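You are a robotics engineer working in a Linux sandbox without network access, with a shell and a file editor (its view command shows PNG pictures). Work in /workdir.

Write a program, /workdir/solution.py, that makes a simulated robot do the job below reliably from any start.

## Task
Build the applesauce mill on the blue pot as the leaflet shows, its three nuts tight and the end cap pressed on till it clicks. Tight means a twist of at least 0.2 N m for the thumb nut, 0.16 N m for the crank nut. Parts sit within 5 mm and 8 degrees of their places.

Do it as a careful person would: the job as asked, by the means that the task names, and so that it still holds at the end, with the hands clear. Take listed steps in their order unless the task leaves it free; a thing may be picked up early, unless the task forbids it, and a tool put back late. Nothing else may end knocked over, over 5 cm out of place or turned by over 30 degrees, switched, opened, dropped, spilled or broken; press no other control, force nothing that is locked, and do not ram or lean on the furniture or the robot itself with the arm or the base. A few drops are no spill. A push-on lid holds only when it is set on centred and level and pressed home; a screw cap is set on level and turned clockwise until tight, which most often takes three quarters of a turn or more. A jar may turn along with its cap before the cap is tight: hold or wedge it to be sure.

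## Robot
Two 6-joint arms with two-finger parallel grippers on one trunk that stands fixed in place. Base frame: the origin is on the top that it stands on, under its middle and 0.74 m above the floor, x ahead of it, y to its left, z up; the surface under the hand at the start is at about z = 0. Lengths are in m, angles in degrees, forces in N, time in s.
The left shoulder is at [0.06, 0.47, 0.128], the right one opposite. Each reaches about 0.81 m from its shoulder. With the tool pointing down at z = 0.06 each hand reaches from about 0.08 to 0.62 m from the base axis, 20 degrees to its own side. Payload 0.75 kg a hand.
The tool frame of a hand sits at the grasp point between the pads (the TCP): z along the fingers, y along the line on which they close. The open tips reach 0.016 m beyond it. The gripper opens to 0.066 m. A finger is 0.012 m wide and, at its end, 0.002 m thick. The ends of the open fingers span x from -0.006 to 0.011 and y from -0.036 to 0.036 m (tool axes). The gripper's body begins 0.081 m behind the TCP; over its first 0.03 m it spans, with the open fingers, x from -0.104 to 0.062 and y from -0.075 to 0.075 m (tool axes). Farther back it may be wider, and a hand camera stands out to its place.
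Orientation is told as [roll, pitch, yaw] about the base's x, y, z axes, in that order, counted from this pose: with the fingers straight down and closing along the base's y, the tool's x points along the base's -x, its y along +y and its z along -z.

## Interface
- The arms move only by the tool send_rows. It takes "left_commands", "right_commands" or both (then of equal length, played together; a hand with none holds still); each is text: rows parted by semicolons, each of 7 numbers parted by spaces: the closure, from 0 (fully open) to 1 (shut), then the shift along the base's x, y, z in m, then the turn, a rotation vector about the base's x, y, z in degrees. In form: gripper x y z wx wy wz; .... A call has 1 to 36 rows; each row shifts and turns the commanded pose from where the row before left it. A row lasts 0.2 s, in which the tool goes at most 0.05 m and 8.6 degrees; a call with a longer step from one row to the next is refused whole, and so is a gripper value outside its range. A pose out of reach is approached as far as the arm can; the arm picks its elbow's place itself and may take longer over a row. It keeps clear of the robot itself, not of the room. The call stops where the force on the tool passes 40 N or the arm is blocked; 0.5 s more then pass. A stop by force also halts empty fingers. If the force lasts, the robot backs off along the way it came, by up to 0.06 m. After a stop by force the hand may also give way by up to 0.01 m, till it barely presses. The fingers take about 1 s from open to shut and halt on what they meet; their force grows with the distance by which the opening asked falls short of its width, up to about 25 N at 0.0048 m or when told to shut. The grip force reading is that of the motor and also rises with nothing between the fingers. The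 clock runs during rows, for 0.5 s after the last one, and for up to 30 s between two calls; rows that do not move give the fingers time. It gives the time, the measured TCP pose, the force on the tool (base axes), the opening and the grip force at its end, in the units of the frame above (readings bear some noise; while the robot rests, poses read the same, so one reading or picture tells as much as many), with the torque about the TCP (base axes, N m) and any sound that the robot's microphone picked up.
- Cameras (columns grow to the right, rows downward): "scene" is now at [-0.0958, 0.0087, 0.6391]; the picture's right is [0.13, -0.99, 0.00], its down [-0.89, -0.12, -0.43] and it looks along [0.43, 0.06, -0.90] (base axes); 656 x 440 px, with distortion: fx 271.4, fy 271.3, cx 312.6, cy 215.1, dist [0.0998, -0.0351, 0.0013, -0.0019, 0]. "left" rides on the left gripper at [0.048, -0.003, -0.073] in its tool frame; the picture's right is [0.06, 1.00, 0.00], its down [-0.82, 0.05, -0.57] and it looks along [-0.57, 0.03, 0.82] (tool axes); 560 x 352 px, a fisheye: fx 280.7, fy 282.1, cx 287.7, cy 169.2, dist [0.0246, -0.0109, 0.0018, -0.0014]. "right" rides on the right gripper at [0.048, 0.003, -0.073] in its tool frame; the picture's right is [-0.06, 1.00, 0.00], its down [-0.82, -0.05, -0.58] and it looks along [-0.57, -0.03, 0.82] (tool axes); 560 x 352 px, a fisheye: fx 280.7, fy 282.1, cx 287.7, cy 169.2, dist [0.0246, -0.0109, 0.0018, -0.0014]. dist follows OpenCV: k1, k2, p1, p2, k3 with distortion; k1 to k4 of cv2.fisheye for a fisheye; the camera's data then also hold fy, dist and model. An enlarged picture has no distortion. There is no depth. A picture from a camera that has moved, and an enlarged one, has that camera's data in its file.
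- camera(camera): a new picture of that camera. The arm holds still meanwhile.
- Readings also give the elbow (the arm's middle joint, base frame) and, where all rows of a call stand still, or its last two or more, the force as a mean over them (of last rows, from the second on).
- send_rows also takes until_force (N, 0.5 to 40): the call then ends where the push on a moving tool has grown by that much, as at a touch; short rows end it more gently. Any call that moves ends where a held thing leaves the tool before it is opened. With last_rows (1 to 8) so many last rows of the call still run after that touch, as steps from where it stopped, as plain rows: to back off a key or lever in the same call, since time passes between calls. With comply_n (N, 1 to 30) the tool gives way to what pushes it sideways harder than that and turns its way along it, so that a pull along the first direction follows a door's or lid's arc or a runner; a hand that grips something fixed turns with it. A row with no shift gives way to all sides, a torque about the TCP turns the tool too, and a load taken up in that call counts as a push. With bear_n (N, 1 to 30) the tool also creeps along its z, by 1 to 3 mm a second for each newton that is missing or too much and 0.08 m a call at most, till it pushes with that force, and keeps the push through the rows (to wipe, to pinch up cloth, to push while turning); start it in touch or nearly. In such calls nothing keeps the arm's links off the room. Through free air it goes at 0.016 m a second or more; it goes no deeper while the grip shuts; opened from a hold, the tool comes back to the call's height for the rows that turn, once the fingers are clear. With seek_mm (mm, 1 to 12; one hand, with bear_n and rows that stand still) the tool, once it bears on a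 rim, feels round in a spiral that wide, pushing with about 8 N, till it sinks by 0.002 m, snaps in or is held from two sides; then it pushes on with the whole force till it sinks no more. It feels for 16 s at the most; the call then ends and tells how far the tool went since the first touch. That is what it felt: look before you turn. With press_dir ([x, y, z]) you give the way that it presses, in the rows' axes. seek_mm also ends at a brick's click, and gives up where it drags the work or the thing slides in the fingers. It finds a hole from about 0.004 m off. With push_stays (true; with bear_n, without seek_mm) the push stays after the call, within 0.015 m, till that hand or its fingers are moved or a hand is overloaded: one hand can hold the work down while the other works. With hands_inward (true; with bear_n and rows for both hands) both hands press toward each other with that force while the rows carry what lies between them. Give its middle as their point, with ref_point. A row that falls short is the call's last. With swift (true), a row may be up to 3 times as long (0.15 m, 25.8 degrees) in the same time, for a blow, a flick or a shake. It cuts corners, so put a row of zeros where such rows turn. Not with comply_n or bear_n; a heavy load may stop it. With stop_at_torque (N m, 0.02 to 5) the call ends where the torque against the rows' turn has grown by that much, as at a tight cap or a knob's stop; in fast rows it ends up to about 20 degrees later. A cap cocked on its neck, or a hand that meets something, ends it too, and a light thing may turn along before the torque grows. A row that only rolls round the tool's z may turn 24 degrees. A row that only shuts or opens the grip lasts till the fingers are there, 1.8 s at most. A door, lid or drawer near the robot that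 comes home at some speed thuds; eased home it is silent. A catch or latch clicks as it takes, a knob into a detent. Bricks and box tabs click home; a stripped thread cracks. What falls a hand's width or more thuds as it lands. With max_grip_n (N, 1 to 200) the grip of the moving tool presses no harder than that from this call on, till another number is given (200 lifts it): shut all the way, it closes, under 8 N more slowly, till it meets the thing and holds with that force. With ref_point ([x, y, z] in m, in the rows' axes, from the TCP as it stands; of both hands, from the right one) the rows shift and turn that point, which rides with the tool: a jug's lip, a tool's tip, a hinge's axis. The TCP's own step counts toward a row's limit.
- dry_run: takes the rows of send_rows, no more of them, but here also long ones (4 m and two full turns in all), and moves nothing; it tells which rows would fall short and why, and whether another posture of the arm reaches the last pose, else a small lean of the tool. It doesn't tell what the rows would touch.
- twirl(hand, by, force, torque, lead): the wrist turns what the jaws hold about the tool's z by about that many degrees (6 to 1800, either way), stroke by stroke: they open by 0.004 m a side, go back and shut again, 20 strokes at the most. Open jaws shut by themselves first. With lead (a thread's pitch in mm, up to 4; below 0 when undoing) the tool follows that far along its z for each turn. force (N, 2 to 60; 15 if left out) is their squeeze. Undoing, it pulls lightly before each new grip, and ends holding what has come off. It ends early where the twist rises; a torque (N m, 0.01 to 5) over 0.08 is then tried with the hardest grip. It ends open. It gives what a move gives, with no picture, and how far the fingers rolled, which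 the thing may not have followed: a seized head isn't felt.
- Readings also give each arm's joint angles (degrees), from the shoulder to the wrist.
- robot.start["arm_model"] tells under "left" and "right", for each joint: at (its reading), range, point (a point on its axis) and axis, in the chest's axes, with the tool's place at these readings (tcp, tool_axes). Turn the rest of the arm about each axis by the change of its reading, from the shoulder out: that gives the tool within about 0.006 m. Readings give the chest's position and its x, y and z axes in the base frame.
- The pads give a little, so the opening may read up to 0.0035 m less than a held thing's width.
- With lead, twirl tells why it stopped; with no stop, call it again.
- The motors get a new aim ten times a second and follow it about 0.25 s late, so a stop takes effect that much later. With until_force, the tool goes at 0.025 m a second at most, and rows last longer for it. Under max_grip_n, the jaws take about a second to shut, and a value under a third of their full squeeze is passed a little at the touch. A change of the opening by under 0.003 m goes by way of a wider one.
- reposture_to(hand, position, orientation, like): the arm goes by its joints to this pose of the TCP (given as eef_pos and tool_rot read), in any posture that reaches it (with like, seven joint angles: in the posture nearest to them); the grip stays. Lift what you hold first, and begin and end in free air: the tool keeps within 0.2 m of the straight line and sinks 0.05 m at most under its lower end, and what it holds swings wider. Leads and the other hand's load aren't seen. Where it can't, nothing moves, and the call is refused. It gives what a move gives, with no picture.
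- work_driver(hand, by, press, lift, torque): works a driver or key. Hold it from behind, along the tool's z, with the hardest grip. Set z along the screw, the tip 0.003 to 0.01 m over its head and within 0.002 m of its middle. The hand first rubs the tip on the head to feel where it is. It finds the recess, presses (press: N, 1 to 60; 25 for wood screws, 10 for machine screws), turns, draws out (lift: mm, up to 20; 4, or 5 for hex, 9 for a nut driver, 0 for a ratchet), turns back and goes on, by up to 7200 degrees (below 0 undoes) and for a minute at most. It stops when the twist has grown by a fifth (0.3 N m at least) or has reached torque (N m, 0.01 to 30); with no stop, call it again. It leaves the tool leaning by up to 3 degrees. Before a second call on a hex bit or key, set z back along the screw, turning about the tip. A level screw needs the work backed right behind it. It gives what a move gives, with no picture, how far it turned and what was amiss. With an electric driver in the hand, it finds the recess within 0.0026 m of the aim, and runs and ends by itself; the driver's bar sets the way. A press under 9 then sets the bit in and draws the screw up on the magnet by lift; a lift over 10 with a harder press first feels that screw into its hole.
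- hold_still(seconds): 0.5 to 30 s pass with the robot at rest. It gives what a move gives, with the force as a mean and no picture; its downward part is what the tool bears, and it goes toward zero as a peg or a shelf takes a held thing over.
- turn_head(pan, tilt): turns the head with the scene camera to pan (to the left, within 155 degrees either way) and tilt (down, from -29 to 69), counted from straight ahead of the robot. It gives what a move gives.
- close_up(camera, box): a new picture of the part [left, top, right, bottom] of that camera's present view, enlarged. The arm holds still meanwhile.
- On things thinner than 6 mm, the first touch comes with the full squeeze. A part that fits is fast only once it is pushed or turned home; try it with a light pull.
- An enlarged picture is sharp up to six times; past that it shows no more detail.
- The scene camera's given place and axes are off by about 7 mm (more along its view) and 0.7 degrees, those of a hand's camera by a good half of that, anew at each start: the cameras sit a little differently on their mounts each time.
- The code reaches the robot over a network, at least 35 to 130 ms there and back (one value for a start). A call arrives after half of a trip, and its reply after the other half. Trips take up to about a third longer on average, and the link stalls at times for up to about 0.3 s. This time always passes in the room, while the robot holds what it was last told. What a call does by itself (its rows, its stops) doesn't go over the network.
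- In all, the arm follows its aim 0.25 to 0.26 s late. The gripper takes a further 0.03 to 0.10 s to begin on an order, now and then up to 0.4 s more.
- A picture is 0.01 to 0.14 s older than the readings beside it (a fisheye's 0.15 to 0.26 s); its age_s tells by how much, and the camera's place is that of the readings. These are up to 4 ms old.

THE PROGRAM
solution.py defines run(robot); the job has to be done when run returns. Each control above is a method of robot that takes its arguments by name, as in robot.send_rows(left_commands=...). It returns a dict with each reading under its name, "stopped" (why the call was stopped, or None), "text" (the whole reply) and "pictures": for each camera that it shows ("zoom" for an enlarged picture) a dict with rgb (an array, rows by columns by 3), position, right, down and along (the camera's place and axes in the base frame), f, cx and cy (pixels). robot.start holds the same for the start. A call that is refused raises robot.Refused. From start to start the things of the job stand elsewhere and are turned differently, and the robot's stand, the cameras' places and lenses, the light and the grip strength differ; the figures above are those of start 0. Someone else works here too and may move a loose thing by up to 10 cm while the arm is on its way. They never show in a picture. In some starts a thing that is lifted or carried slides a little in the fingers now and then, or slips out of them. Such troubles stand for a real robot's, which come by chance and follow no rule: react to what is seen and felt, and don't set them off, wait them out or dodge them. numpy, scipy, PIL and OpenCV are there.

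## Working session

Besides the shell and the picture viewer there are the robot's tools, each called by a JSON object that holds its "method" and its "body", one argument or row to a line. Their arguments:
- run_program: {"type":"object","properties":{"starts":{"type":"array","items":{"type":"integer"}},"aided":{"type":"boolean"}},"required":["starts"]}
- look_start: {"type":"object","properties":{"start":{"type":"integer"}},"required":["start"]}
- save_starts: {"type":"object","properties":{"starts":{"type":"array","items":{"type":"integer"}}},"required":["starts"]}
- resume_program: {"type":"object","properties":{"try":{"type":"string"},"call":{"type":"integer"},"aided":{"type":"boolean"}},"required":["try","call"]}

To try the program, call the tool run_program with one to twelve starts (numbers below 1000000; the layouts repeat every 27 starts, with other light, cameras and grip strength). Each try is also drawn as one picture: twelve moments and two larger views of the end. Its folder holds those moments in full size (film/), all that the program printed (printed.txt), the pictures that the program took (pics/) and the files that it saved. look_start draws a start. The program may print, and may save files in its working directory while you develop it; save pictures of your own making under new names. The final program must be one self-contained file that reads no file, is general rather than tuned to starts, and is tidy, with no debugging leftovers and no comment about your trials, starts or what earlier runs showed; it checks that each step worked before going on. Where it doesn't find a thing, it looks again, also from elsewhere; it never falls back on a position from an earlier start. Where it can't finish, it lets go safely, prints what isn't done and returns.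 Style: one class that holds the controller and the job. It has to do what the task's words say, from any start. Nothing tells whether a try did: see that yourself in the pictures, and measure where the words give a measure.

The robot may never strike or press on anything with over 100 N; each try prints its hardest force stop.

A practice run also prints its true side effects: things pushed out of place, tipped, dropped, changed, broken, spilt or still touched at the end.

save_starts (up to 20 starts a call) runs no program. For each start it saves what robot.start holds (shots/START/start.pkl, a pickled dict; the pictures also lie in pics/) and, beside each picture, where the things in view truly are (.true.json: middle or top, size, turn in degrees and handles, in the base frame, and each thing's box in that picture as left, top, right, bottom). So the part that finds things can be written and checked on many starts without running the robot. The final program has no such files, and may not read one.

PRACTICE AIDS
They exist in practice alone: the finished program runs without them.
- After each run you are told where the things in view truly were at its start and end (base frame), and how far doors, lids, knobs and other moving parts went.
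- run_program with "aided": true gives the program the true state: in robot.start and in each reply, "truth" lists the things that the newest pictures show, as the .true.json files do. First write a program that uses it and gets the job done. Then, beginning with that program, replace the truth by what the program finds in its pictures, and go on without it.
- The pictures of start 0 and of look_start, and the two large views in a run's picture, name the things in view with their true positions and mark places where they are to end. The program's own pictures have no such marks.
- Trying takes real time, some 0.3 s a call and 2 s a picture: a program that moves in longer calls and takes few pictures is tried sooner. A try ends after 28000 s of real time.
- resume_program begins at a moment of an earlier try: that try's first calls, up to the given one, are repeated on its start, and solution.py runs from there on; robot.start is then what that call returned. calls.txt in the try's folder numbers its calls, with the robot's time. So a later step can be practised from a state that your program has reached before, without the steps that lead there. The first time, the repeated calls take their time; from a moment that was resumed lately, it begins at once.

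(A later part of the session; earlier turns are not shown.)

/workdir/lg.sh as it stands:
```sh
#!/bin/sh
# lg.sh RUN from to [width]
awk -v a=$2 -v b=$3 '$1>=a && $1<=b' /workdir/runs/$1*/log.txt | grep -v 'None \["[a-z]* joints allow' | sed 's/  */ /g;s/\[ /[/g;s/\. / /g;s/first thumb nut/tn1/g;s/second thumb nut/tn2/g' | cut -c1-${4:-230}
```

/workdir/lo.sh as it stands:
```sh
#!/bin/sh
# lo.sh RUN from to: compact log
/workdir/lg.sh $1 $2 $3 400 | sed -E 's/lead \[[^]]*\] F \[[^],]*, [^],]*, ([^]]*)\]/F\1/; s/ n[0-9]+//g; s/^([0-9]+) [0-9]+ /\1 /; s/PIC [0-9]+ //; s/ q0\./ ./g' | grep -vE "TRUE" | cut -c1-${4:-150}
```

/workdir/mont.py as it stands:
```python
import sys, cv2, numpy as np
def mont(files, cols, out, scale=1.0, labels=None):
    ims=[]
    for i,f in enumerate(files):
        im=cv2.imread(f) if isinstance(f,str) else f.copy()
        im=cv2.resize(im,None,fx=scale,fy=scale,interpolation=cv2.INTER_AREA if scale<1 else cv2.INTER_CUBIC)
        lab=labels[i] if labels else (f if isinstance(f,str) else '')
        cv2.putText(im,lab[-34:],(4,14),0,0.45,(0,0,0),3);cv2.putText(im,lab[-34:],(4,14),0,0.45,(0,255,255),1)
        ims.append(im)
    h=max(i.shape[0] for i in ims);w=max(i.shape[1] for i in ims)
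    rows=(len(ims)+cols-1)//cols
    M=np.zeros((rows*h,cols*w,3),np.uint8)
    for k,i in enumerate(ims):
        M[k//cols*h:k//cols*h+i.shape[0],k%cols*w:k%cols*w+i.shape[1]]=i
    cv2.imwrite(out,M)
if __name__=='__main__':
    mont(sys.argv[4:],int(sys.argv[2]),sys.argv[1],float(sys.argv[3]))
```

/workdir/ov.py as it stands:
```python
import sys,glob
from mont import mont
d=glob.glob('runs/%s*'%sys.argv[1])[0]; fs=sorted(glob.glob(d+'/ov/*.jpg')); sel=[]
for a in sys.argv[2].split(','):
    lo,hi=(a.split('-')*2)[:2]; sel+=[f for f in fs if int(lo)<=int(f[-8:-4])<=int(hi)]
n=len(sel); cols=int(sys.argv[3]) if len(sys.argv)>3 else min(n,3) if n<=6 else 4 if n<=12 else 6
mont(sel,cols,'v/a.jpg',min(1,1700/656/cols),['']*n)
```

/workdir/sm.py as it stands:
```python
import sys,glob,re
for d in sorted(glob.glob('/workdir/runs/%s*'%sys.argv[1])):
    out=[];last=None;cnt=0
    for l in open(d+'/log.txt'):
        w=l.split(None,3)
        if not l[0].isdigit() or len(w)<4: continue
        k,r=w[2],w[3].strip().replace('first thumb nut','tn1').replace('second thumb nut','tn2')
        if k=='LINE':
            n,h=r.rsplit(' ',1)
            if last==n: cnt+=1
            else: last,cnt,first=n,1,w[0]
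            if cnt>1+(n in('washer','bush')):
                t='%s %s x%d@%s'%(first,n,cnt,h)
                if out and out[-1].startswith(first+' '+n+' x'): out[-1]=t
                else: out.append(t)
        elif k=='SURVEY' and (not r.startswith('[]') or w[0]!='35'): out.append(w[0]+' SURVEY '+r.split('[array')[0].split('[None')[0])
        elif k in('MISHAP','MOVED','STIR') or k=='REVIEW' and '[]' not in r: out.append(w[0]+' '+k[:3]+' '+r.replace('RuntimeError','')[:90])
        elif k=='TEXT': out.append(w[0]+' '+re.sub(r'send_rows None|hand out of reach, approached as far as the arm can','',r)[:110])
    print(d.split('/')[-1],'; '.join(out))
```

{"method": "run_program", "body": {
  "starts": [193,197,208,209,210,212,213,214,228,233,220,224],
  "aided": true
}}

```text
start 193: the program ran to its end; ended at 1628 s after 1085 calls; force stops 0; side effects: none; picture: runs/034_start193/film.png
truly, at the start (base frame, m): enamel pot middle [0.294, 0.085, 0.04], turned -90.0 degrees; pot collar middle [0.275, -0.144, 0.009], turned -85.0 degrees; mill bowl middle [0.393, 0.345, 0.051], turned -90.0 degrees; sieve disc middle [0.229, 0.301, 0.011], turned 153.0 degrees; spindle middle [0.382, -0.337, 0.06], turned -66.0 degrees; sweep paddle middle [0.27, -0.323, 0.02], turned -8.0 degrees; spring middle [0.514, -0.321, 0.012], turned 120.0 degrees; thrust washer middle [0.25, 0.451, 0.004], turned -41.0 degrees; bridge bar middle [0.413, -0.168, 0.005], turned -90.0 degrees; bearing bush middle [0.026, 0.285, 0.009], turned 13.0 degrees; crank middle [0.421, -0.003, 0.025], turned 105.0 degrees; wooden grip middle [0.03, -0.128, 0.016], turned 145.0 degrees; thumb nut middle [0.122, 0.02, 0.007], turned 129.0 degrees; thumb nut middle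 [0.415, 0.198, 0.007], turned 109.0 degrees; crank nut middle [0.534, -0.196, 0.008], turned -43.0 degrees; end cap middle [0.127, -0.161, 0.008], turned -127.0 degrees
truly, at the end (base frame, m): enamel pot middle [0.295, 0.083, 0.04], turned -89.0 degrees; pot collar middle [0.296, 0.083, 0.083], turned -30.0 degrees; mill bowl middle [0.298, 0.083, 0.125], turned -92.0 degrees; sieve disc middle [0.298, 0.081, 0.089], turned -164.0 degrees; spindle middle [0.298, 0.082, 0.139], turned 179.0 degrees; sweep paddle middle [0.298, 0.081, 0.102], turned -92.0 degrees; spring middle [0.297, 0.082, 0.134], turned -16.0 degrees; thrust washer middle [0.297, 0.082, 0.149], turned 80.0 degrees; bridge bar middle [0.298, 0.082, 0.158], turned 88.0 degrees; bearing bush middle [0.298, 0.083, 0.163], turned 32.0 degrees; crank middle [0.298, 0.115, 0.196], turned 88.0 degrees; wooden grip middle [0.3, 0.145, 0.194], turned -105.0 degrees; thumb nut middle [0.301, 0.173, 0.17], turned 155.0 degrees; thumb nut middle [0.295, -0.007, 0.17], turned 61.0 degrees; crank nut middle [0.298, 0.084, 0.19], turned 105.0 degrees; end cap middle [0.3, 0.146, 0.218], turned -110.0 degrees
The mill is built.

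start 197: the program ran to its end; ended at 2108 s after 1385 calls; force stops 0; side effects: none; picture: runs/034_start197/film.png
truly, at the start (base frame, m): enamel pot middle [0.269, 0.067, 0.04], turned -96.0 degrees; pot collar middle [0.261, -0.166, 0.009], turned -90.0 degrees; mill bowl middle [0.389, 0.366, 0.051], turned -93.0 degrees; sieve disc middle [0.232, 0.269, 0.011], turned -89.0 degrees; spindle middle [0.435, -0.313, 0.06], turned -78.0 degrees; sweep paddle middle [0.223, -0.35, 0.02], turned 1.0 degrees; spring middle [0.36, -0.286, 0.012], turned -104.0 degrees; thrust washer middle [0.186, 0.402, 0.004], turned -138.0 degrees; bridge bar middle [0.446, -0.158, 0.005], turned -87.0 degrees; bearing bush middle [0.139, 0.325, 0.009], turned -178.0 degrees; crank middle [0.435, 0.029, 0.025], turned 77.0 degrees; wooden grip middle [0.639, -0.285, 0.016], turned -24.0 degrees; thumb nut middle [0.265, 0.449, 0.007], turned -100.0 degrees; thumb nut middle [0.271, 0.352, 0.007], turned -71.0 degrees; crank nut middle [0.516, -0.196, 0.008], turned -97.0 degrees; end cap middle [0.379, -0.21, 0.008], turned -15.0 degrees
truly, at the end (base frame, m): enamel pot middle [0.269, 0.069, 0.04], turned -96.0 degrees; pot collar middle [0.27, 0.07, 0.083], turned -112.0 degrees; mill bowl middle [0.271, 0.07, 0.125], turned -99.0 degrees; sieve disc middle [0.271, 0.068, 0.089], turned -61.0 degrees; spindle middle [0.271, 0.07, 0.139], turned 71.0 degrees; sweep paddle middle [0.271, 0.069, 0.102], turned -111.0 degrees; spring middle [0.271, 0.069, 0.134], turned 170.0 degrees; thrust washer middle [0.271, 0.071, 0.149], turned -20.0 degrees; bridge bar middle [0.272, 0.07, 0.158], turned 81.0 degrees; bearing bush middle [0.271,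 0.071, 0.163], turned 93.0 degrees; crank middle [0.278, 0.103, 0.196], turned 79.0 degrees; wooden grip middle [0.284, 0.133, 0.194], turned -33.0 degrees; thumb nut middle [0.285, 0.159, 0.17], turned -126.0 degrees; thumb nut middle [0.257, -0.019, 0.17], turned -78.0 degrees; crank nut middle [0.272, 0.072, 0.19], turned 63.0 degrees; end cap middle [0.308, 0.061, 0.09], turned -173.0 degrees
Not done: fit the cap; press the cap on; leave the crank in line with the bar.

start 208: the program ran to its end; ended at 1675 s after 1192 calls; force stops 0; side effects: none; picture: runs/034_start208/film.png
truly, at the start (base frame, m): enamel pot middle [0.334, 0.141, 0.04], turned -91.0 degrees; pot collar middle [0.25, -0.092, 0.009], turned -84.0 degrees; mill bowl middle [0.385, 0.434, 0.051], turned -98.0 degrees; sieve disc middle [0.121, 0.087, 0.011], turned 55.0 degrees; spindle middle [0.548, -0.186, 0.06], turned -90.0 degrees; sweep paddle middle [0.187, -0.282, 0.02], turned 117.0 degrees; spring middle [0.276, -0.325, 0.012], turned -146.0 degrees; thrust washer middle [0.043, 0.277, 0.004], turned 134.0 degrees; bridge bar middle [0.429, -0.116, 0.005], turned -101.0 degrees; bearing bush middle [0.191, 0.417, 0.009], turned 74.0 degrees; crank middle [0.527, -0.28, 0.025], turned 166.0 degrees; wooden grip middle [0.403, -0.289, 0.016], turned -84.0 degrees; thumb nut middle [0.249, 0.508, 0.007], turned -120.0 degrees; thumb nut middle [0.249, 0.421, 0.007], turned -114.0 degrees; crank nut middle [0.457, 0.045, 0.008], turned 156.0 degrees; end cap middle [0.407, -0.367, 0.008], turned -22.0 degrees
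truly, at the end (base frame, m): enamel pot middle [0.335, 0.141, 0.04], turned -92.0 degrees; pot collar middle [0.337, 0.14, 0.083], turned -38.0 degrees; mill bowl middle [0.338, 0.14, 0.125], turned -96.0 degrees; sieve disc middle [0.337, 0.138, 0.089], turned 120.0 degrees; spindle middle [0.337, 0.141, 0.139], turned 84.0 degrees; sweep paddle middle [0.337, 0.139, 0.102], turned -97.0 degrees; spring middle [0.337, 0.141, 0.134], turned 134.0 degrees; bridge bar middle [0.337, 0.141, 0.158], turned 84.0 degrees; bearing bush middle [0.338, 0.142, 0.163], turned 27.0 degrees; crank middle [0.342, 0.174, 0.195], turned 84.0 degrees; wooden grip middle [0.345, 0.203, 0.194], turned 3.0 degrees; thumb nut middle [0.347, 0.23, 0.17], turned -141.0 degrees; thumb nut middle [0.328, 0.051, 0.17], turned -151.0 degrees; crank nut middle [0.338, 0.144, 0.19], turned -18.0 degrees; end cap middle [0.345, 0.205, 0.217], turned 76.0 degrees; shipping label middle [0.283, 0.685, 0.075], turned -90.0 degrees
The mill is built.

start 209: the program ran to its end; ended at 1649 s after 1080 calls; force stops 0; side effects: none; picture: runs/034_start209/film.png
truly, at the start (base frame, m): enamel pot middle [0.377, 0.072, 0.04], turned 92.0 degrees; pot collar middle [0.177, -0.111, 0.009], turned -74.0 degrees; mill bowl middle [0.378, 0.342, 0.051], turned 88.0 degrees; sieve disc middle [0.139, 0.067, 0.011], turned 94.0 degrees; spindle middle [0.584, -0.244, 0.06], turned -96.0 degrees; sweep paddle middle [0.146, -0.318, 0.02], turned -36.0 degrees; spring middle [0.435, -0.404, 0.012], turned -114.0 degrees; thrust washer middle [0.166, 0.197, 0.004], turned 61.0 degrees; bridge bar middle [0.387, -0.193, 0.005], turned -88.0 degrees; bearing bush middle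 [0.209, 0.37, 0.009], turned 138.0 degrees; crank middle [0.45, -0.106, 0.025], turned -93.0 degrees; wooden grip middle [0.313, -0.382, 0.016], turned -115.0 degrees; thumb nut middle [0.088, 0.234, 0.007], turned 144.0 degrees; thumb nut middle [0.233, 0.192, 0.007], turned -53.0 degrees; crank nut middle [0.46, -0.343, 0.008], turned 142.0 degrees; end cap middle [0.363, -0.367, 0.008], turned -116.0 degrees
truly, at the end (base frame, m): enamel pot middle [0.378, 0.072, 0.04], turned 92.0 degrees; pot collar middle [0.379, 0.071, 0.083], turned -72.0 degrees; mill bowl middle [0.379, 0.07, 0.125], turned 86.0 degrees; sieve disc middle [0.379, 0.068, 0.089], turned 158.0 degrees; spindle middle [0.379, 0.07, 0.139], turned -5.0 degrees; sweep paddle middle [0.379, 0.069, 0.102], turned 84.0 degrees; spring middle [0.378, 0.069, 0.134], turned -37.0 degrees; thrust washer middle [0.379, 0.07, 0.149], turned 88.0 degrees; bridge bar middle [0.379, 0.07, 0.158], turned -94.0 degrees; bearing bush middle [0.379, 0.07, 0.163], turned -151.0 degrees; crank middle [0.381, 0.103, 0.196], turned 87.0 degrees; wooden grip middle [0.382, 0.132, 0.194], turned -83.0 degrees; thumb nut middle [0.385, 0.16, 0.17], turned -118.0 degrees; thumb nut middle [0.372, -0.02, 0.17], turned 19.0 degrees; crank nut middle [0.379, 0.072, 0.19], turned 143.0 degrees; end cap middle [0.383, 0.134, 0.218], turned 46.0 degrees
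The mill is built.

start 210: the program ran to its end; ended at 1676 s after 1147 calls; force stops 0; side effects: none; picture: runs/034_start210/film.png
truly, at the start (base frame, m): enamel pot middle [0.403, 0.091, 0.04], turned -178.0 degrees; pot collar middle [0.316, -0.095, 0.009], turned -90.0 degrees; mill bowl middle [0.443, 0.395, 0.051], turned -90.0 degrees; sieve disc middle [0.265, 0.275, 0.011], turned -113.0 degrees; spindle middle [0.521, -0.274, 0.06], turned -73.0 degrees; sweep paddle middle [0.126, -0.237, 0.02], turned -68.0 degrees; spring middle [0.596, -0.237, 0.012], turned -57.0 degrees; thrust washer middle [0.422, 0.211, 0.004], turned 104.0 degrees; bridge bar middle [0.446, -0.11, 0.005], turned -90.0 degrees; bearing bush middle [0.145, 0.313, 0.009], turned 87.0 degrees; crank middle [0.502, -0.07, 0.025], turned -90.0 degrees; wooden grip middle [0.502, -0.175, 0.016], turned 1.0 degrees; thumb nut middle [0.184, 0.57, 0.007], turned -26.0 degrees; thumb nut middle [0.237, 0.401, 0.007], turned -20.0 degrees; crank nut middle [0.63, -0.169, 0.008], turned -68.0 degrees; end cap middle [0.409, -0.336, 0.008], turned -14.0 degrees
truly, at the end (base frame, m): enamel pot middle [0.404, 0.091, 0.04], turned -178.0 degrees; pot collar middle [0.405, 0.092, 0.083], turned -14.0 degrees; mill bowl middle [0.406, 0.093, 0.125], turned -178.0 degrees; sieve disc middle [0.408, 0.093, 0.089], turned -160.0 degrees; spindle middle [0.406, 0.093, 0.139], turned 84.0 degrees; sweep paddle middle [0.407, 0.093, 0.102], turned -8.0 degrees; thrust washer middle [0.406, 0.093, 0.149], turned 17.0 degrees; bridge bar middle [0.406, 0.093, 0.158], turned -178.0 degrees; bearing bush middle [0.405, 0.093, 0.163], turned 14.0 degrees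; crank middle [0.372, 0.093, 0.195], turned 180.0 degrees; wooden grip middle [0.342, 0.093, 0.194], turned 48.0 degrees; thumb nut middle [0.316, 0.089, 0.17], turned 139.0 degrees; thumb nut middle [0.496, 0.096, 0.17], turned -129.0 degrees; crank nut middle [0.403, 0.093, 0.19], turned 118.0 degrees; end cap middle [0.341, 0.094, 0.218], turned -13.0 degrees; blue pop stick middle [0.274, -0.675, 0.047], turned -90.0 degrees
The mill is built.

start 212: the program ran to its end; ended at 1848 s after 1419 calls; force stops 0; side effects: none; picture: runs/034_start212/film.png
truly, at the start (base frame, m): enamel pot middle [0.316, 0.134, 0.04], turned -88.0 degrees; pot collar middle [0.305, -0.075, 0.009], turned -92.0 degrees; mill bowl middle [0.564, 0.462, 0.051], turned 10.0 degrees; sieve disc middle [0.352, 0.323, 0.011], turned -165.0 degrees; spindle middle [0.584, -0.265, 0.06], turned -101.0 degrees; sweep paddle middle [0.21, -0.229, 0.02], turned 103.0 degrees; spring middle [0.398, -0.28, 0.012], turned -76.0 degrees; thrust washer middle [0.337, 0.49, 0.004], turned -125.0 degrees; bridge bar middle [0.436, -0.109, 0.005], turned -83.0 degrees; bearing bush middle [0.273, 0.436, 0.009], turned 151.0 degrees; crank middle [0.64, -0.171, 0.025], turned 151.0 degrees; wooden grip middle [0.502, -0.013, 0.016], turned -4.0 degrees; thumb nut middle [0.108, 0.342, 0.007], turned 140.0 degrees; thumb nut middle [0.443, 0.256, 0.007], turned 127.0 degrees; crank nut middle [0.448, -0.286, 0.008], turned -68.0 degrees; end cap middle [0.125, -0.258, 0.008], turned -118.0 degrees
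truly, at the end (base frame, m): enamel pot middle [0.316, 0.134, 0.04], turned -89.0 degrees; pot collar middle [0.318, 0.133, 0.083], turned -55.0 degrees; mill bowl middle [0.318, 0.134, 0.125], turned 93.0 degrees; sieve disc middle [0.318, 0.132, 0.089], turned -164.0 degrees; spindle middle [0.318, 0.133, 0.139], turned 90.0 degrees; sweep paddle middle [0.318, 0.132, 0.102], turned -92.0 degrees; spring middle [0.318, 0.133, 0.134], turned 57.0 degrees; thrust washer middle [0.318, 0.133, 0.149], turned -33.0 degrees; bridge bar middle [0.318, 0.133, 0.158], turned 93.0 degrees; bearing bush middle [0.318, 0.134, 0.163], turned 104.0 degrees; crank middle [0.319, 0.166, 0.196], turned 90.0 degrees; wooden grip middle [0.318, 0.196, 0.195], turned 35.0 degrees; thumb nut middle [0.314, 0.224, 0.17], turned -108.0 degrees; thumb nut middle [0.323, 0.044, 0.17], turned -172.0 degrees; crank nut middle [0.319, 0.135, 0.19], turned 75.0 degrees; end cap middle [0.319, 0.197, 0.219], turned -89.0 degrees
The mill is built.

start 213: the program ran to its end; ended at 1474 s after 1013 calls; force stops 0; side effects: none; picture: runs/034_start213/film.png
truly, at the start (base frame, m): enamel pot middle [0.15, 0.086, 0.04], turned -88.0 degrees; pot collar middle [0.221, -0.134, 0.009], turned -82.0 degrees; mill bowl middle [0.349, 0.4, 0.051], turned -1.0 degrees; sieve disc middle [0.095, 0.28, 0.011], turned -40.0 degrees; spindle middle [0.386, -0.336, 0.06], turned -82.0 degrees; sweep paddle middle [0.055, -0.235, 0.02], turned -167.0 degrees; spring middle [0.467, -0.036, 0.012], turned 146.0 degrees; thrust washer middle [0.436, 0.073, 0.004], turned -99.0 degrees; bridge bar middle [0.403, -0.068, 0.005], turned -98.0 degrees; bearing bush middle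 [0.296, 0.254, 0.009], turned -150.0 degrees; crank middle [0.354, 0.08, 0.025], turned -21.0 degrees; wooden grip middle [0.575, -0.247, 0.016], turned 151.0 degrees; thumb nut middle [0.201, 0.389, 0.007], turned -70.0 degrees; thumb nut middle [0.352, 0.213, 0.007], turned -96.0 degrees; crank nut middle [0.412, -0.247, 0.008], turned -137.0 degrees; end cap middle [0.502, -0.172, 0.008], turned -175.0 degrees
truly, at the end (base frame, m): enamel pot middle [0.15, 0.085, 0.04], turned -87.0 degrees; pot collar middle [0.151, 0.083, 0.083], turned -78.0 degrees; mill bowl middle [0.152, 0.082, 0.125], turned 92.0 degrees; sieve disc middle [0.152, 0.081, 0.089], turned 97.0 degrees; spindle middle [0.152, 0.083, 0.139], turned 84.0 degrees; sweep paddle middle [0.152, 0.081, 0.102], turned -101.0 degrees; bridge bar middle [0.152, 0.082, 0.158], turned 92.0 degrees; bearing bush middle [0.151, 0.083, 0.163], turned 149.0 degrees; crank middle [0.151, 0.116, 0.196], turned 91.0 degrees; wooden grip middle [0.15, 0.146, 0.194], turned 169.0 degrees; thumb nut middle [0.149, 0.172, 0.17], turned -37.0 degrees; thumb nut middle [0.155, -0.008, 0.17], turned -110.0 degrees; crank nut middle [0.151, 0.085, 0.19], turned -104.0 degrees; end cap middle [0.15, 0.147, 0.218], turned 141.0 degrees; shipping label middle [0.283, 0.635, 0.075], turned -90.0 degrees; label feeder middle [0.309, 0.635, 0.038], turned -90.0 degrees
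The mill is built.

start 214: the program ran to its end; ended at 1670 s after 1146 calls; force stops 1, the hardest at 40 N; side effects: none; picture: runs/034_start214/film.png
truly, at the start (base frame, m): enamel pot middle [0.312, 0.062, 0.04], turned -173.0 degrees; pot collar middle [0.315, -0.142, 0.009], turned -89.0 degrees; mill bowl middle [0.475, 0.416, 0.051], turned -162.0 degrees; sieve disc middle [0.065, 0.157, 0.011], turned 66.0 degrees; spindle middle [0.442, -0.362, 0.06], turned -64.0 degrees; sweep paddle middle [0.259, -0.326, 0.02], turned -37.0 degrees; spring middle [0.36, -0.352, 0.012], turned 135.0 degrees; thrust washer middle [0.199, 0.443, 0.004], turned 89.0 degrees; bridge bar middle [0.477, -0.136, 0.005], turned -84.0 degrees; bearing bush middle [0.174, 0.332, 0.009], turned -96.0 degrees; crank middle [0.472, 0.096, 0.025], turned 91.0 degrees; wooden grip middle [0.542, -0.259, 0.016], turned 5.0 degrees; thumb nut middle [0.168, 0.256, 0.007], turned 153.0 degrees; thumb nut middle [0.309, 0.4, 0.007], turned -124.0 degrees; crank nut middle [0.629, -0.223, 0.008], turned -78.0 degrees; end cap middle [0.152, -0.105, 0.008], turned -85.0 degrees
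truly, at the end (base frame, m): enamel pot middle [0.312, 0.062, 0.04], turned -173.0 degrees; pot collar middle [0.312, 0.061, 0.083], turned -118.0 degrees; mill bowl middle [0.313, 0.059, 0.125], turned -172.0 degrees; sieve disc middle [0.315, 0.06, 0.089], turned 61.0 degrees; spindle middle [0.313, 0.06, 0.139], turned 5.0 degrees; sweep paddle middle [0.314, 0.06, 0.102], turned 5.0 degrees; spring middle [0.314, 0.06, 0.134], turned -31.0 degrees; thrust washer middle [0.313, 0.06, 0.149], turned 36.0 degrees; bridge bar middle [0.313, 0.06, 0.158], turned 8.0 degrees; bearing bush middle [0.312, 0.061, 0.163], turned -42.0 degrees; crank middle [0.28, 0.058, 0.196], turned -175.0 degrees; wooden grip middle [0.25, 0.055, 0.194], turned 82.0 degrees; thumb nut middle [0.402, 0.072, 0.17], turned 65.0 degrees; thumb nut middle [0.224, 0.047, 0.17], turned 134.0 degrees; crank nut middle [0.311, 0.061, 0.19], turned -32.0 degrees; end cap middle [0.249, 0.056, 0.218], turned -79.0 degrees
The mill is built.

start 228: the program ran to its end; ended at 1834 s after 1332 calls; force stops 0; side effects: none; picture: runs/034_start228/film.png
truly, at the start (base frame, m): enamel pot middle [0.274, 0.068, 0.04], turned -87.0 degrees; pot collar middle [0.267, -0.151, 0.009], turned -93.0 degrees; mill bowl middle [0.385, 0.31, 0.051], turned -90.0 degrees; sieve disc middle [0.051, 0.179, 0.011], turned 171.0 degrees; spindle middle [0.413, -0.354, 0.06], turned -88.0 degrees; sweep paddle middle [0.259, -0.333, 0.02], turned -81.0 degrees; spring middle [0.352, -0.299, 0.012], turned 101.0 degrees; thrust washer middle [0.385, 0.456, 0.004], turned -117.0 degrees; bridge bar middle [0.442, -0.191, 0.005], turned -101.0 degrees; bearing bush middle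 [0.151, 0.088, 0.009], turned 7.0 degrees; crank middle [0.553, -0.354, 0.025], turned 156.0 degrees; wooden grip middle [0.173, -0.293, 0.016], turned 63.0 degrees; thumb nut middle [0.094, 0.339, 0.007], turned 141.0 degrees; thumb nut middle [0.153, 0.325, 0.007], turned -150.0 degrees; crank nut middle [0.408, 0.109, 0.008], turned 74.0 degrees; end cap middle [0.119, 0.007, 0.008], turned 143.0 degrees
truly, at the end (base frame, m): enamel pot middle [0.274, 0.068, 0.04], turned -87.0 degrees; pot collar middle [0.276, 0.067, 0.083], turned -47.0 degrees; mill bowl middle [0.277, 0.068, 0.125], turned -86.0 degrees; sieve disc middle [0.277, 0.066, 0.089], turned -93.0 degrees; spindle middle [0.276, 0.068, 0.139], turned 95.0 degrees; sweep paddle middle [0.276, 0.067, 0.102], turned 97.0 degrees; spring middle [0.276, 0.066, 0.134], turned 10.0 degrees; thrust washer middle [0.276, 0.067, 0.149], turned -57.0 degrees; bridge bar middle [0.277, 0.067, 0.158], turned -85.0 degrees; bearing bush middle [0.276, 0.068, 0.163], turned 154.0 degrees; crank middle [0.271, 0.1, 0.196], turned 99.0 degrees; wooden grip middle [0.266, 0.13, 0.195], turned 98.0 degrees; thumb nut middle [0.27, 0.158, 0.17], turned 68.0 degrees; thumb nut middle [0.283, -0.022, 0.17], turned -118.0 degrees; crank nut middle [0.276, 0.069, 0.19], turned 21.0 degrees; end cap middle [0.298, 0.077, 0.09], turned -135.0 degrees
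Not done: press the cap on; leave the crank in line with the bar.

start 233: the program ran to its end; ended at 1549 s after 1071 calls; force stops 0; side effects: none; picture: runs/034_start233/film.png
truly, at the start (base frame, m): enamel pot middle [0.321, 0.068, 0.04], turned -94.0 degrees; pot collar middle [0.299, -0.145, 0.009], turned -89.0 degrees; mill bowl middle [0.452, 0.434, 0.051], turned 104.0 degrees; sieve disc middle [0.137, 0.152, 0.011], turned 56.0 degrees; spindle middle [0.457, -0.336, 0.06], turned -93.0 degrees; sweep paddle middle [0.076, -0.228, 0.02], turned 92.0 degrees; spring middle [0.529, -0.36, 0.012], turned 141.0 degrees; thrust washer middle [0.413, 0.251, 0.004], turned 76.0 degrees; bridge bar middle [0.516, -0.248, 0.005], turned -4.0 degrees; bearing bush middle [0.364, 0.269, 0.009], turned 93.0 degrees; crank middle [0.463, 0.108, 0.025], turned -3.0 degrees; wooden grip middle [0.493, -0.109, 0.016], turned 66.0 degrees; thumb nut middle [0.283, 0.331, 0.007], turned 15.0 degrees; thumb nut middle [0.474, 0.236, 0.007], turned 109.0 degrees; crank nut middle [0.596, -0.332, 0.008], turned -167.0 degrees; end cap middle [0.102, -0.056, 0.008], turned 77.0 degrees
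truly, at the end (base frame, m): enamel pot middle [0.321, 0.068, 0.04], turned -94.0 degrees; pot collar middle [0.322, 0.067, 0.083], turned -136.0 degrees; mill bowl middle [0.324, 0.067, 0.125], turned 85.0 degrees; sieve disc middle [0.324, 0.065, 0.089], turned 120.0 degrees; spindle middle [0.323, 0.067, 0.139], turned -100.0 degrees; sweep paddle middle [0.324, 0.066, 0.102], turned 81.0 degrees; spring middle [0.324, 0.066, 0.134], turned -179.0 degrees; thrust washer middle [0.324, 0.067, 0.149], turned -34.0 degrees; bridge bar middle [0.323, 0.067, 0.158], turned 85.0 degrees; bearing bush middle [0.323, 0.067, 0.163], turned 52.0 degrees; crank middle [0.326, 0.1, 0.196], turned 83.0 degrees; wooden grip middle [0.33, 0.13, 0.194], turned 131.0 degrees; thumb nut middle [0.331, 0.157, 0.17], turned 23.0 degrees; thumb nut middle [0.316, -0.023, 0.17], turned 30.0 degrees; crank nut middle [0.323, 0.069, 0.19], turned 110.0 degrees; end cap middle [0.33, 0.131, 0.218], turned 86.0 degrees
The mill is built.

start 220: the program ran to its end; ended at 1621 s after 1111 calls; force stops 0; side effects: none; picture: runs/034_start220/film.png
truly, at the start (base frame, m): enamel pot middle [0.294, 0.085, 0.04], turned -90.0 degrees; pot collar middle [0.275, -0.144, 0.009], turned -85.0 degrees; mill bowl middle [0.393, 0.345, 0.051], turned -90.0 degrees; sieve disc middle [0.229, 0.301, 0.011], turned 153.0 degrees; spindle middle [0.382, -0.337, 0.06], turned -66.0 degrees; sweep paddle middle [0.27, -0.323, 0.02], turned -8.0 degrees; spring middle [0.514, -0.321, 0.012], turned 120.0 degrees; thrust washer middle [0.25, 0.451, 0.004], turned -41.0 degrees; bridge bar middle [0.413, -0.168, 0.005], turned -90.0 degrees; bearing bush middle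 [0.026, 0.285, 0.009], turned 13.0 degrees; crank middle [0.421, -0.003, 0.025], turned 105.0 degrees; wooden grip middle [0.03, -0.128, 0.016], turned 145.0 degrees; thumb nut middle [0.122, 0.02, 0.007], turned 129.0 degrees; thumb nut middle [0.415, 0.198, 0.007], turned 109.0 degrees; crank nut middle [0.534, -0.196, 0.008], turned -43.0 degrees; end cap middle [0.127, -0.161, 0.008], turned -127.0 degrees
truly, at the end (base frame, m): enamel pot middle [0.294, 0.084, 0.04], turned -89.0 degrees; pot collar middle [0.296, 0.083, 0.083], turned -114.0 degrees; mill bowl middle [0.297, 0.084, 0.125], turned -92.0 degrees; sieve disc middle [0.297, 0.082, 0.089], turned -164.0 degrees; spindle middle [0.298, 0.083, 0.139], turned 88.0 degrees; sweep paddle middle [0.298, 0.082, 0.102], turned -95.0 degrees; spring middle [0.298, 0.082, 0.134], turned -95.0 degrees; thrust washer middle [0.298, 0.083, 0.149], turned 8.0 degrees; bridge bar middle [0.297, 0.083, 0.158], turned -92.0 degrees; bearing bush middle [0.298, 0.083, 0.163], turned -13.0 degrees; crank middle [0.299, 0.116, 0.196], turned 88.0 degrees; wooden grip middle [0.3, 0.147, 0.195], turned -95.0 degrees; thumb nut middle [0.3, 0.174, 0.17], turned 157.0 degrees; thumb nut middle [0.293, -0.006, 0.17], turned 58.0 degrees; crank nut middle [0.298, 0.085, 0.19], turned -147.0 degrees; end cap middle [0.3, 0.147, 0.219], turned -95.0 degrees
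The mill is built.

start 224: the program ran to its end; ended at 1642 s after 1075 calls; force stops 0; side effects: none; picture: runs/034_start224/film.png
truly, at the start (base frame, m): enamel pot middle [0.269, 0.067, 0.04], turned -96.0 degrees; pot collar middle [0.261, -0.166, 0.009], turned -90.0 degrees; mill bowl middle [0.389, 0.366, 0.051], turned -93.0 degrees; sieve disc middle [0.232, 0.269, 0.011], turned -89.0 degrees; spindle middle [0.435, -0.313, 0.06], turned -78.0 degrees; sweep paddle middle [0.223, -0.35, 0.02], turned 1.0 degrees; spring middle [0.36, -0.286, 0.012], turned -104.0 degrees; thrust washer middle [0.186, 0.402, 0.004], turned -138.0 degrees; bridge bar middle [0.446, -0.158, 0.005], turned -87.0 degrees; bearing bush middle [0.139, 0.325, 0.009], turned -178.0 degrees; crank middle [0.435, 0.029, 0.025], turned 77.0 degrees; thumb nut middle [0.265, 0.449, 0.007], turned -100.0 degrees; thumb nut middle [0.271, 0.352, 0.007], turned -71.0 degrees; crank nut middle [0.516, -0.196, 0.008], turned -97.0 degrees; end cap middle [0.379, -0.21, 0.008], turned -15.0 degrees; leaflet middle [0.593, 0.093, 0.133], turned -90.0 degrees
truly, at the end (base frame, m): enamel pot middle [0.269, 0.068, 0.04], turned -97.0 degrees; pot collar middle [0.27, 0.068, 0.083], turned -97.0 degrees; mill bowl middle [0.272, 0.069, 0.125], turned -96.0 degrees; sieve disc middle [0.272, 0.067, 0.089], turned -59.0 degrees; spindle middle [0.272, 0.069, 0.139], turned 76.0 degrees; sweep paddle middle [0.272, 0.067, 0.102], turned -106.0 degrees; spring middle [0.272, 0.068, 0.134], turned 152.0 degrees; thrust washer middle [0.272, 0.069, 0.149], turned -9.0 degrees; bridge bar middle [0.272, 0.069, 0.158], turned -95.0 degrees; bearing bush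 middle [0.272, 0.07, 0.164], turned 78.0 degrees; crank middle [0.276, 0.103, 0.195], turned 83.0 degrees; wooden grip middle [0.28, 0.133, 0.193], turned -168.0 degrees; thumb nut middle [0.263, -0.021, 0.17], turned -136.0 degrees; thumb nut middle [0.281, 0.158, 0.17], turned -47.0 degrees; crank nut middle [0.272, 0.072, 0.19], turned 67.0 degrees; end cap middle [0.279, 0.134, 0.217], turned 48.0 degrees
The mill is built.
```

```bash
cd /workdir; python3 sm.py 034 | cut -c1-900
```

```text
034_start193 674 STI True; 694 MIS ('the crank is not in the fingers'); 696 send_rows stopped in row 1 (right hand): the held thing left the tool; the commanded pose is now the measured ; 696 MIS ('the left arm was stopped: stopped in row 1 (right hand): the held thing left the tool; t; 1079  ['heard: snap']
034_start197 674 STI True; 1026 MIS ('the cap is not on the mill'); 1040 MIS ('the cap is not on the mill'); 1118 MIS ('the cap is nowhere to be seen'); 1207 MIS ('the cap is nowhere to be seen'); 1289 MIS ('the cap is nowhere to be seen'); 1370 MIS ('the cap is nowhere to be seen')
034_start208 150 MIS ('the spindle is not where it was'); 282 MIS ('the spring is not where it was'); 742 STI True; 1116 cap x4@16.4; 1155  ['heard: snap']; 1158  ['heard: pop']; 1172  ['heard: snap']
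034_start209 421 tn1 x2@10.0; 705 STI True; 1074  ['heard: snap']
034_start210 148 spindle x2@16.2; 1000 MIS ('the crank does not turn'); 1141  ['heard: snap']
034_start212 360 bar x2@21.7; 491 tn1 x16@12.6; 647 MIS ('the tn1 does not go onto its seat'); 491 tn1 x20@11.0; 822 MIS ('the tn2 is not where it was'); 996 MOV bush [0.273, 0.436, 0.009] [0.249, 0.367, 0.009] 0; 997 MIS ('the bush is not where it was'); 1411  ['heard: snap']
034_start213 105 send_rows stopped in row 1 (left hand): the held thing left the tool; the commanded pose is now the measured o; 105 MIS ('the left arm was stopped: stopped in row 1 (left hand): the held thing left the tool; th; 1006  ['heard: snap']
034_start214 203 MOV paddle [0.109, 0.083, 0.02] [0.162, 0.155, 0.02] 0; 204 MIS ('the paddle is not where it was'); 379 send_rows stopped in row 1 (right hand): the force on the tool passed its limit at 40 N (the readings are from; 379 MIS ('the right arm was stopped: stopped in row 1 (right hand): the force on the tool passed i; 746 STI True; 792 MIS ('the crank nut is not where it was'); 870  ['right : row 1 (row 1: joint 6 at its end (1 is at the shoulder); short by 0.004 m and 1.0 degrees)']; 873  ['right : row 14 (row 14: joint 2 at its end (1 is at the shoulder); short by 0.027 m and 7.0 degrees)']; 873 MIS ('the right arm falls short of its goal'); 1140  ['heard: snap']
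034_start220 356 bar x2@21.4; 771 crank nut x2@15.9; 1034  ['heard: snap']; 1096 MIS ('the crank does not turn')
034_start224 720 STI True; 1069  ['heard: snap']
034_start228 804 STI True; 1067 MIS ('the crank does not turn'); 1176 cap x2@16.1; 1211 MIS ('the cap is not between the fingers'); 1232 MIS ('the cap is not between the fingers'); 1253 MIS ('the cap is not between the fingers'); 1274 MIS ('the cap is not between the fingers'); 1295 MIS ('the cap is not between the fingers'); 1316 MIS ('the cap is not between the fingers')
034_start233 46 SURVEY [] ; 537 MIS ('the tn2 is not where it was'); 1048 cap x2@7.3; 1064  ['heard: snap']
```

```bash
cd /workdir && ./lo.sh 034_start197 1000 1027 140; echo; ./lo.sh 034_start228 1168 1211 140
```

```text
1000 mv l 1 err [0.4 -1.4 0.8] F-0.8 op 0.0319
1001 mv l 1 err [0.7 -1.5 -0.6] F0.2 op 0.0319
1003 mv l 4 err [-0.7 -0.2 -7 ] F-6.4 op 0.0168
1004 left cap .83 s0.1
1004 HELD cap [1.64 -0.11 -0.71 -0.04 0.08 -0.69] 0.0168
1004 SAVE held cap wall 2497
1005 mv l 13 err [-1.9 -0.4 0.4] F7.4 op 0.0168 off [-12.7 2 38.9 0.1 -0.1 -0.1]
1006 left bar .91 s0.7; bowl .94 s2.3; paddle .86 s0.8; crank .70 s1.6; grip .78 s3.5; tn2 .85 s5.2; cap* .77 s3.8
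1006 off [-15.95 4.28 45.87 -12.23 14.8 -1.5 ]
1007 mv l 4 err [0.8 0.8 2.3] F-9.4 op 0.0168 off [-7.9 -9 26.7 -0.4 0.2 -0.2]
1008 scene bowl .96 s0.2; crank .81 s1.9; grip .78 s1.5; crank nut .61 s2.4; tn2 .66 s5.5; cap! .24 s4.8
1008 off [-7.83 -8.98 26.36 -0.58 0.65 -0.17]
1009 left bar .86 s1.2; bowl .90 s2.2; paddle .95 s3.0; crank .98 s1.6; grip .88 s1.1; tn2 .59 s1.5; cap* .84 s4.1
1009 off [1.7 0.31 22.11 5.7 -5.02 1.06]
1009 LINE cap 9
1010 mv l 2 err [2.2 0.8 -1.8] F8.2 op 0.0168 off [1.4 -1.8 17.5 0.4 -0.3 0.1]
1011 mv l 1 err [-0.3 0.1 -0.3] F7.2 op 0.0168 off [0.1 0.4 15.7 0.1 0 0.1]
1012 mv l 1 err [0 -0.6 -0.1] F7.5 op 0.0168 off [-0.6 -0.3 13.8 -0.1 0.1 -0.3]
1013 mv l 1 err [-0.3 -0.6 1 ] F6.7 op 0.0168 off [-0.8 0.2 13.4 -0.1 0.2 -0.1]
1014 mv l 1 err [1 0.6 -0.1] F1.7 op 0.0168 off [0.8 -0.9 11.4 -0.2 -0.1 0.1]
1015 mv l 1 err [-1 0.3 -1.7] F6.1 op 0.0168 off [0.3 1 9.4 0 -0.4 0.1]
1016 mv l 1 err [-1.2 -0.8 -0.2] F-8.4 op 0.0168 off [-1 1.1 10.7 0.2 0.2 0.1]
1017 mv l 2 err [-0.8 0.4 -1.5] F6.9 op 0.0168 off [0.3 0.9 4.2 0.1 0.2 0 ]
1018 mv l 2 err [-0.2 0.7 1.6] F13.2 op 0.0168 off [0.6 0.2 -1.2 -0.1 0.1 -0.2]
1019 left bar .74 s0.4; bowl .86 s2.9; paddle .80 s2.2; grip .70 s3.0; tn2 .67 s1.4; cap* .70 s4.6
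1019 off [-13.08 -11.6 -2.41 -8.51 6.84 3.71]
1022 mv l 5 err [-0.4 0.6 -0.1] F-9.0 op 0.0318 off [-12.5 -11.5 -2.2 -8.5 6.9 3.7]
1023 left bar .82 s0.7; bowl .87 s2.7; paddle .93 s1.1; crank* .75 s2.1; grip .90 s2.0; bush .74 s1.0; crank nut .58 s2.7; tn2 .57 s3.4; cap
1023 off [-0 0 -2.19 0 0 3.18]
1024 mv l 20 err [1.5 -0.6 0.6] F6.5 op 0.0318 off [-0 0 -2.2 0 0 3.2]
1026 scene bar .86 s1.2; bowl .90 s1.9; crank* .83 s2.9; grip .72 s5.0; bush .97 s1.6; crank nut .66 s3.8; tn2 .71 s1.4; cap! .17 s2.5
1026 off [0 0 -2.19 -0 0 3.18]
1026 MISHAP RuntimeError('the cap is not on the mill')
1026 SAVE mishap 1026 wall 2545

1168 mv l 1 err [0.1 0.5 -0.5] F4.2 op 0.032
1170 mv l 4 err [-0.7 0 -3.9] F-6.1 op 0.0168
1171 left cap .81 s0.4
1171 HELD cap [-0.26 0.16 -0.78 -0.22 -0.38 -0.31] 0.0168
1171 SAVE held cap wall 2620
1172 mv l 14 err [0.7 1.5 -1 ] F4.7 op 0.0168 off [11.5 4.8 37.8 0.1 0.3 0.2]
1173 left bar .78 s0.6; bowl .94 s2.0; paddle .82 s0.8; crank .84 s1.0; grip .81 s2.7; tn1 .85 s4.4; cap* .78 s3.3
1173 off [10.43 5.16 45.91 -9.68 -14.55 0.1 ]
1174 mv l 3 err [0.8 0.6 1.8] F-7.4 op 0.0168 off [11 -5.3 26.2 -0.1 -0.4 0.1]
1175 scene bowl .96 s0.5; crank .73 s0.8; grip .72 s1.2; bush .91 s1.8; crank nut .64 s1.7; tn1 .73 s4.8; cap .46 s4.3
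1175 off [13.37 -5.57 27.89 -0.48 -0.22 0.32]
1176 left bar .91 s5.5; bowl .94 s4.0; paddle .92 s3.7; crank* .95 s0.6; grip .89 s0.2; tn1 .55 s1.8; cap* .84 s4.4
1176 off [-1.18 0.87 23.95 5.24 6.28 -0.6 ]
1176 LINE cap 9
1177 mv l 2 err [1 -0.5 -2.3] F5.4 op 0.0168 off [1 0 16.8 0.2 0.3 0.1]
1178 mv l 1 err [-0.1 0.4 -0.3] F5.5 op 0.0168 off [-0.2 0.3 15.7 0 -0 0.1]
1179 mv l 1 err [-0.2 0.6 -1.1] F6.3 op 0.0168 off [-0.4 0.6 12.9 -0 0.1 -0.1]
1180 mv l 1 err [-0.4 -0.3 0.3] F-1.4 op 0.0168 off [-0.2 -0.4 12.7 -0.1 -0.2 -0.1]
1181 mv l 2 err [-0.2 -0.5 -1.2] F3.9 op 0.0168 off [0 -0.6 6.4 -0.1 -0.1 0 ]
1182 mv l 2 err [0.7 -0.2 1.5] F13.4 op 0.0168 off [0.8 0 0.8 -0.2 -0.2 0 ]
1183 mv l 1 err [-0.1 0.4 3.6] F14.5 op 0.0168 off [-0 0.2 0.4 -0.2 -0.5 0 ]
1184 left bar .70 s0.8; bowl .85 s2.4; paddle .82 s2.0; grip .80 s1.8; tn1 .71 s1.1; cap* .84 s3.4
1184 off [-3.19 1.38 16.07 3.26 2.62 -2.25]
1185 mv l 2 err [-0.9 -0.1 0.5] F-5.4 op 0.0168 off [-3.8 0.4 24.5 3.2 2.5 -2.3]
1185 LINE cap 16.1
1186 mv l 1 err [-1.1 0.6 -0 ] F4.4 op 0.0168 off [-1.2 0.2 26 -0 -0.1 -0 ]
1187 mv l 1 err [-0.7 0.5 1 ] F4.0 op 0.0168 off [-0.9 0.1 24 -0.2 -0.1 0.1]
1188 mv l 1 err [-0.2 0.9 -0.3] F3.1 op 0.0168 off [-0.6 0.7 20.8 -0.1 -0.2 0.2]
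1189 mv l 1 err [0.1 0.8 -0.2] F-7.5 op 0.0168 off [-0.2 0.8 19.5 0 0.1 -0.1]
1190 mv l 1 err [0.9 -1.1 -0.2] F2.4 op 0.0168 off [1.3 -0.6 18.2 -0.2 -0.2 -0.1]
1191 mv l 1 err [-0.9 0.4 -3.3] F5.5 op 0.0168 off [-1 0.3 15 0.2 0.4 -0.2]
1192 mv l 1 err [-0.7 0.4 -1.7] F-5.9 op 0.0168 off [-0.9 0.2 16.6 0.3 0.3 0.2]
1193 mv l 2 err [-0.3 0 0.1] F3.6 op 0.0168 off [-0.4 -0.2 11.7 0.1 0.2 0.3]
1194 mv l 2 err [-0 0.3 0.6] F4.4 op 0.0168 off [-0.2 0.1 5.4 0.1 0.1 0.3]
1195 mv l 2 err [-0.5 -0.7 0.9] F4.3 op 0.0168 off [-0.2 -0.9 -2.2 0 -0.2 0.1]
1196 left bar .72 s0.6; bowl .85 s2.2; paddle .64 s1.6; grip .79 s3.0; tn1 .65 s0.9; cap! .14 s2.4
1197 REFIND cap [-0 -0 0.] 1.1s
1197 left cap! .10 s0.5
1197 off [2.26 2.13 -4.24 -2.25 -0.24 -1.49]
1198 left bar .74 s0.7; bowl .79 s1.0; paddle .65 s0.9; grip .84 s0.3; tn1 .79 s1.0; cap! .16 s2.5
1199 REFIND cap [3 -2 -0.] 1.7s
1199 left cap* .77 s3.3
1199 off [19.98 -8.47 -20.36 0.42 5.82 -1.07]
1202 mv l 5 err [0.2 -0.2 0.8] F-5.9 op 0.032 off [19.6 -8.6 -20.2 0.5 5.8 -1.1]
1203 left bar .85 s0.2; bowl .83 s2.5; paddle .93 s1.5; crank .85 s1.3; grip .89 s2.5; bush .81 s1.2; crank nut .64 s1.1; tn1 .76 s2.8
1203 off [-0 -0 -20.24 0 -0 -1.1 ]
1204 mv l 21 err [-0 -0.6 -1.1] F5.8 op 0.032 off [-0 -0 -20.2 0 -0 -1.1]
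1206 scene bar .94 s0.6; bowl .89 s1.7; paddle .75 s2.4; crank .75 s3.0; grip .76 s1.4; bush .94 s1.5; crank nut .64 s2.7; tn1 .67 s0.7; was
1206 off [-0 -0 -20.24 -0 -0 -1.1 ]
1206 SAVE press wall 2697
1207 mv l 21 err [-0.5 1 1.2] F3.4 op 0.0336
1208 left bar .90 s1.0; bowl .82 s2.0; paddle .84 s1.3; crank .59 s1.9; grip .86 s2.5; bush .82 s1.2; crank nut .67 s0.8; tn1 .75 s3.2
1209 mv l 3 err [-0.1 -0.4 -1 ] F4.7 op 0.0336
1210 mv l 2 err [-0.2 0.2 -0.3] F3.4 op 0.0336
1211 left bar .88 s1.2; bowl .81 s1.9; paddle .90 s1.9; crank .55 s1.9; grip .83 s2.3; bush .85 s1.2; crank nut .70 s1.2; tn1 .81 s2.9; pot 
1211 MISHAP RuntimeError('the cap is not between the fingers')
1211 SAVE mishap 1211 wall 2709
```

```bash
cd /workdir && python3 ov.py 034_start197 1004,1006,1008,1009,1019,1023 3
```

```text
(no output)
```

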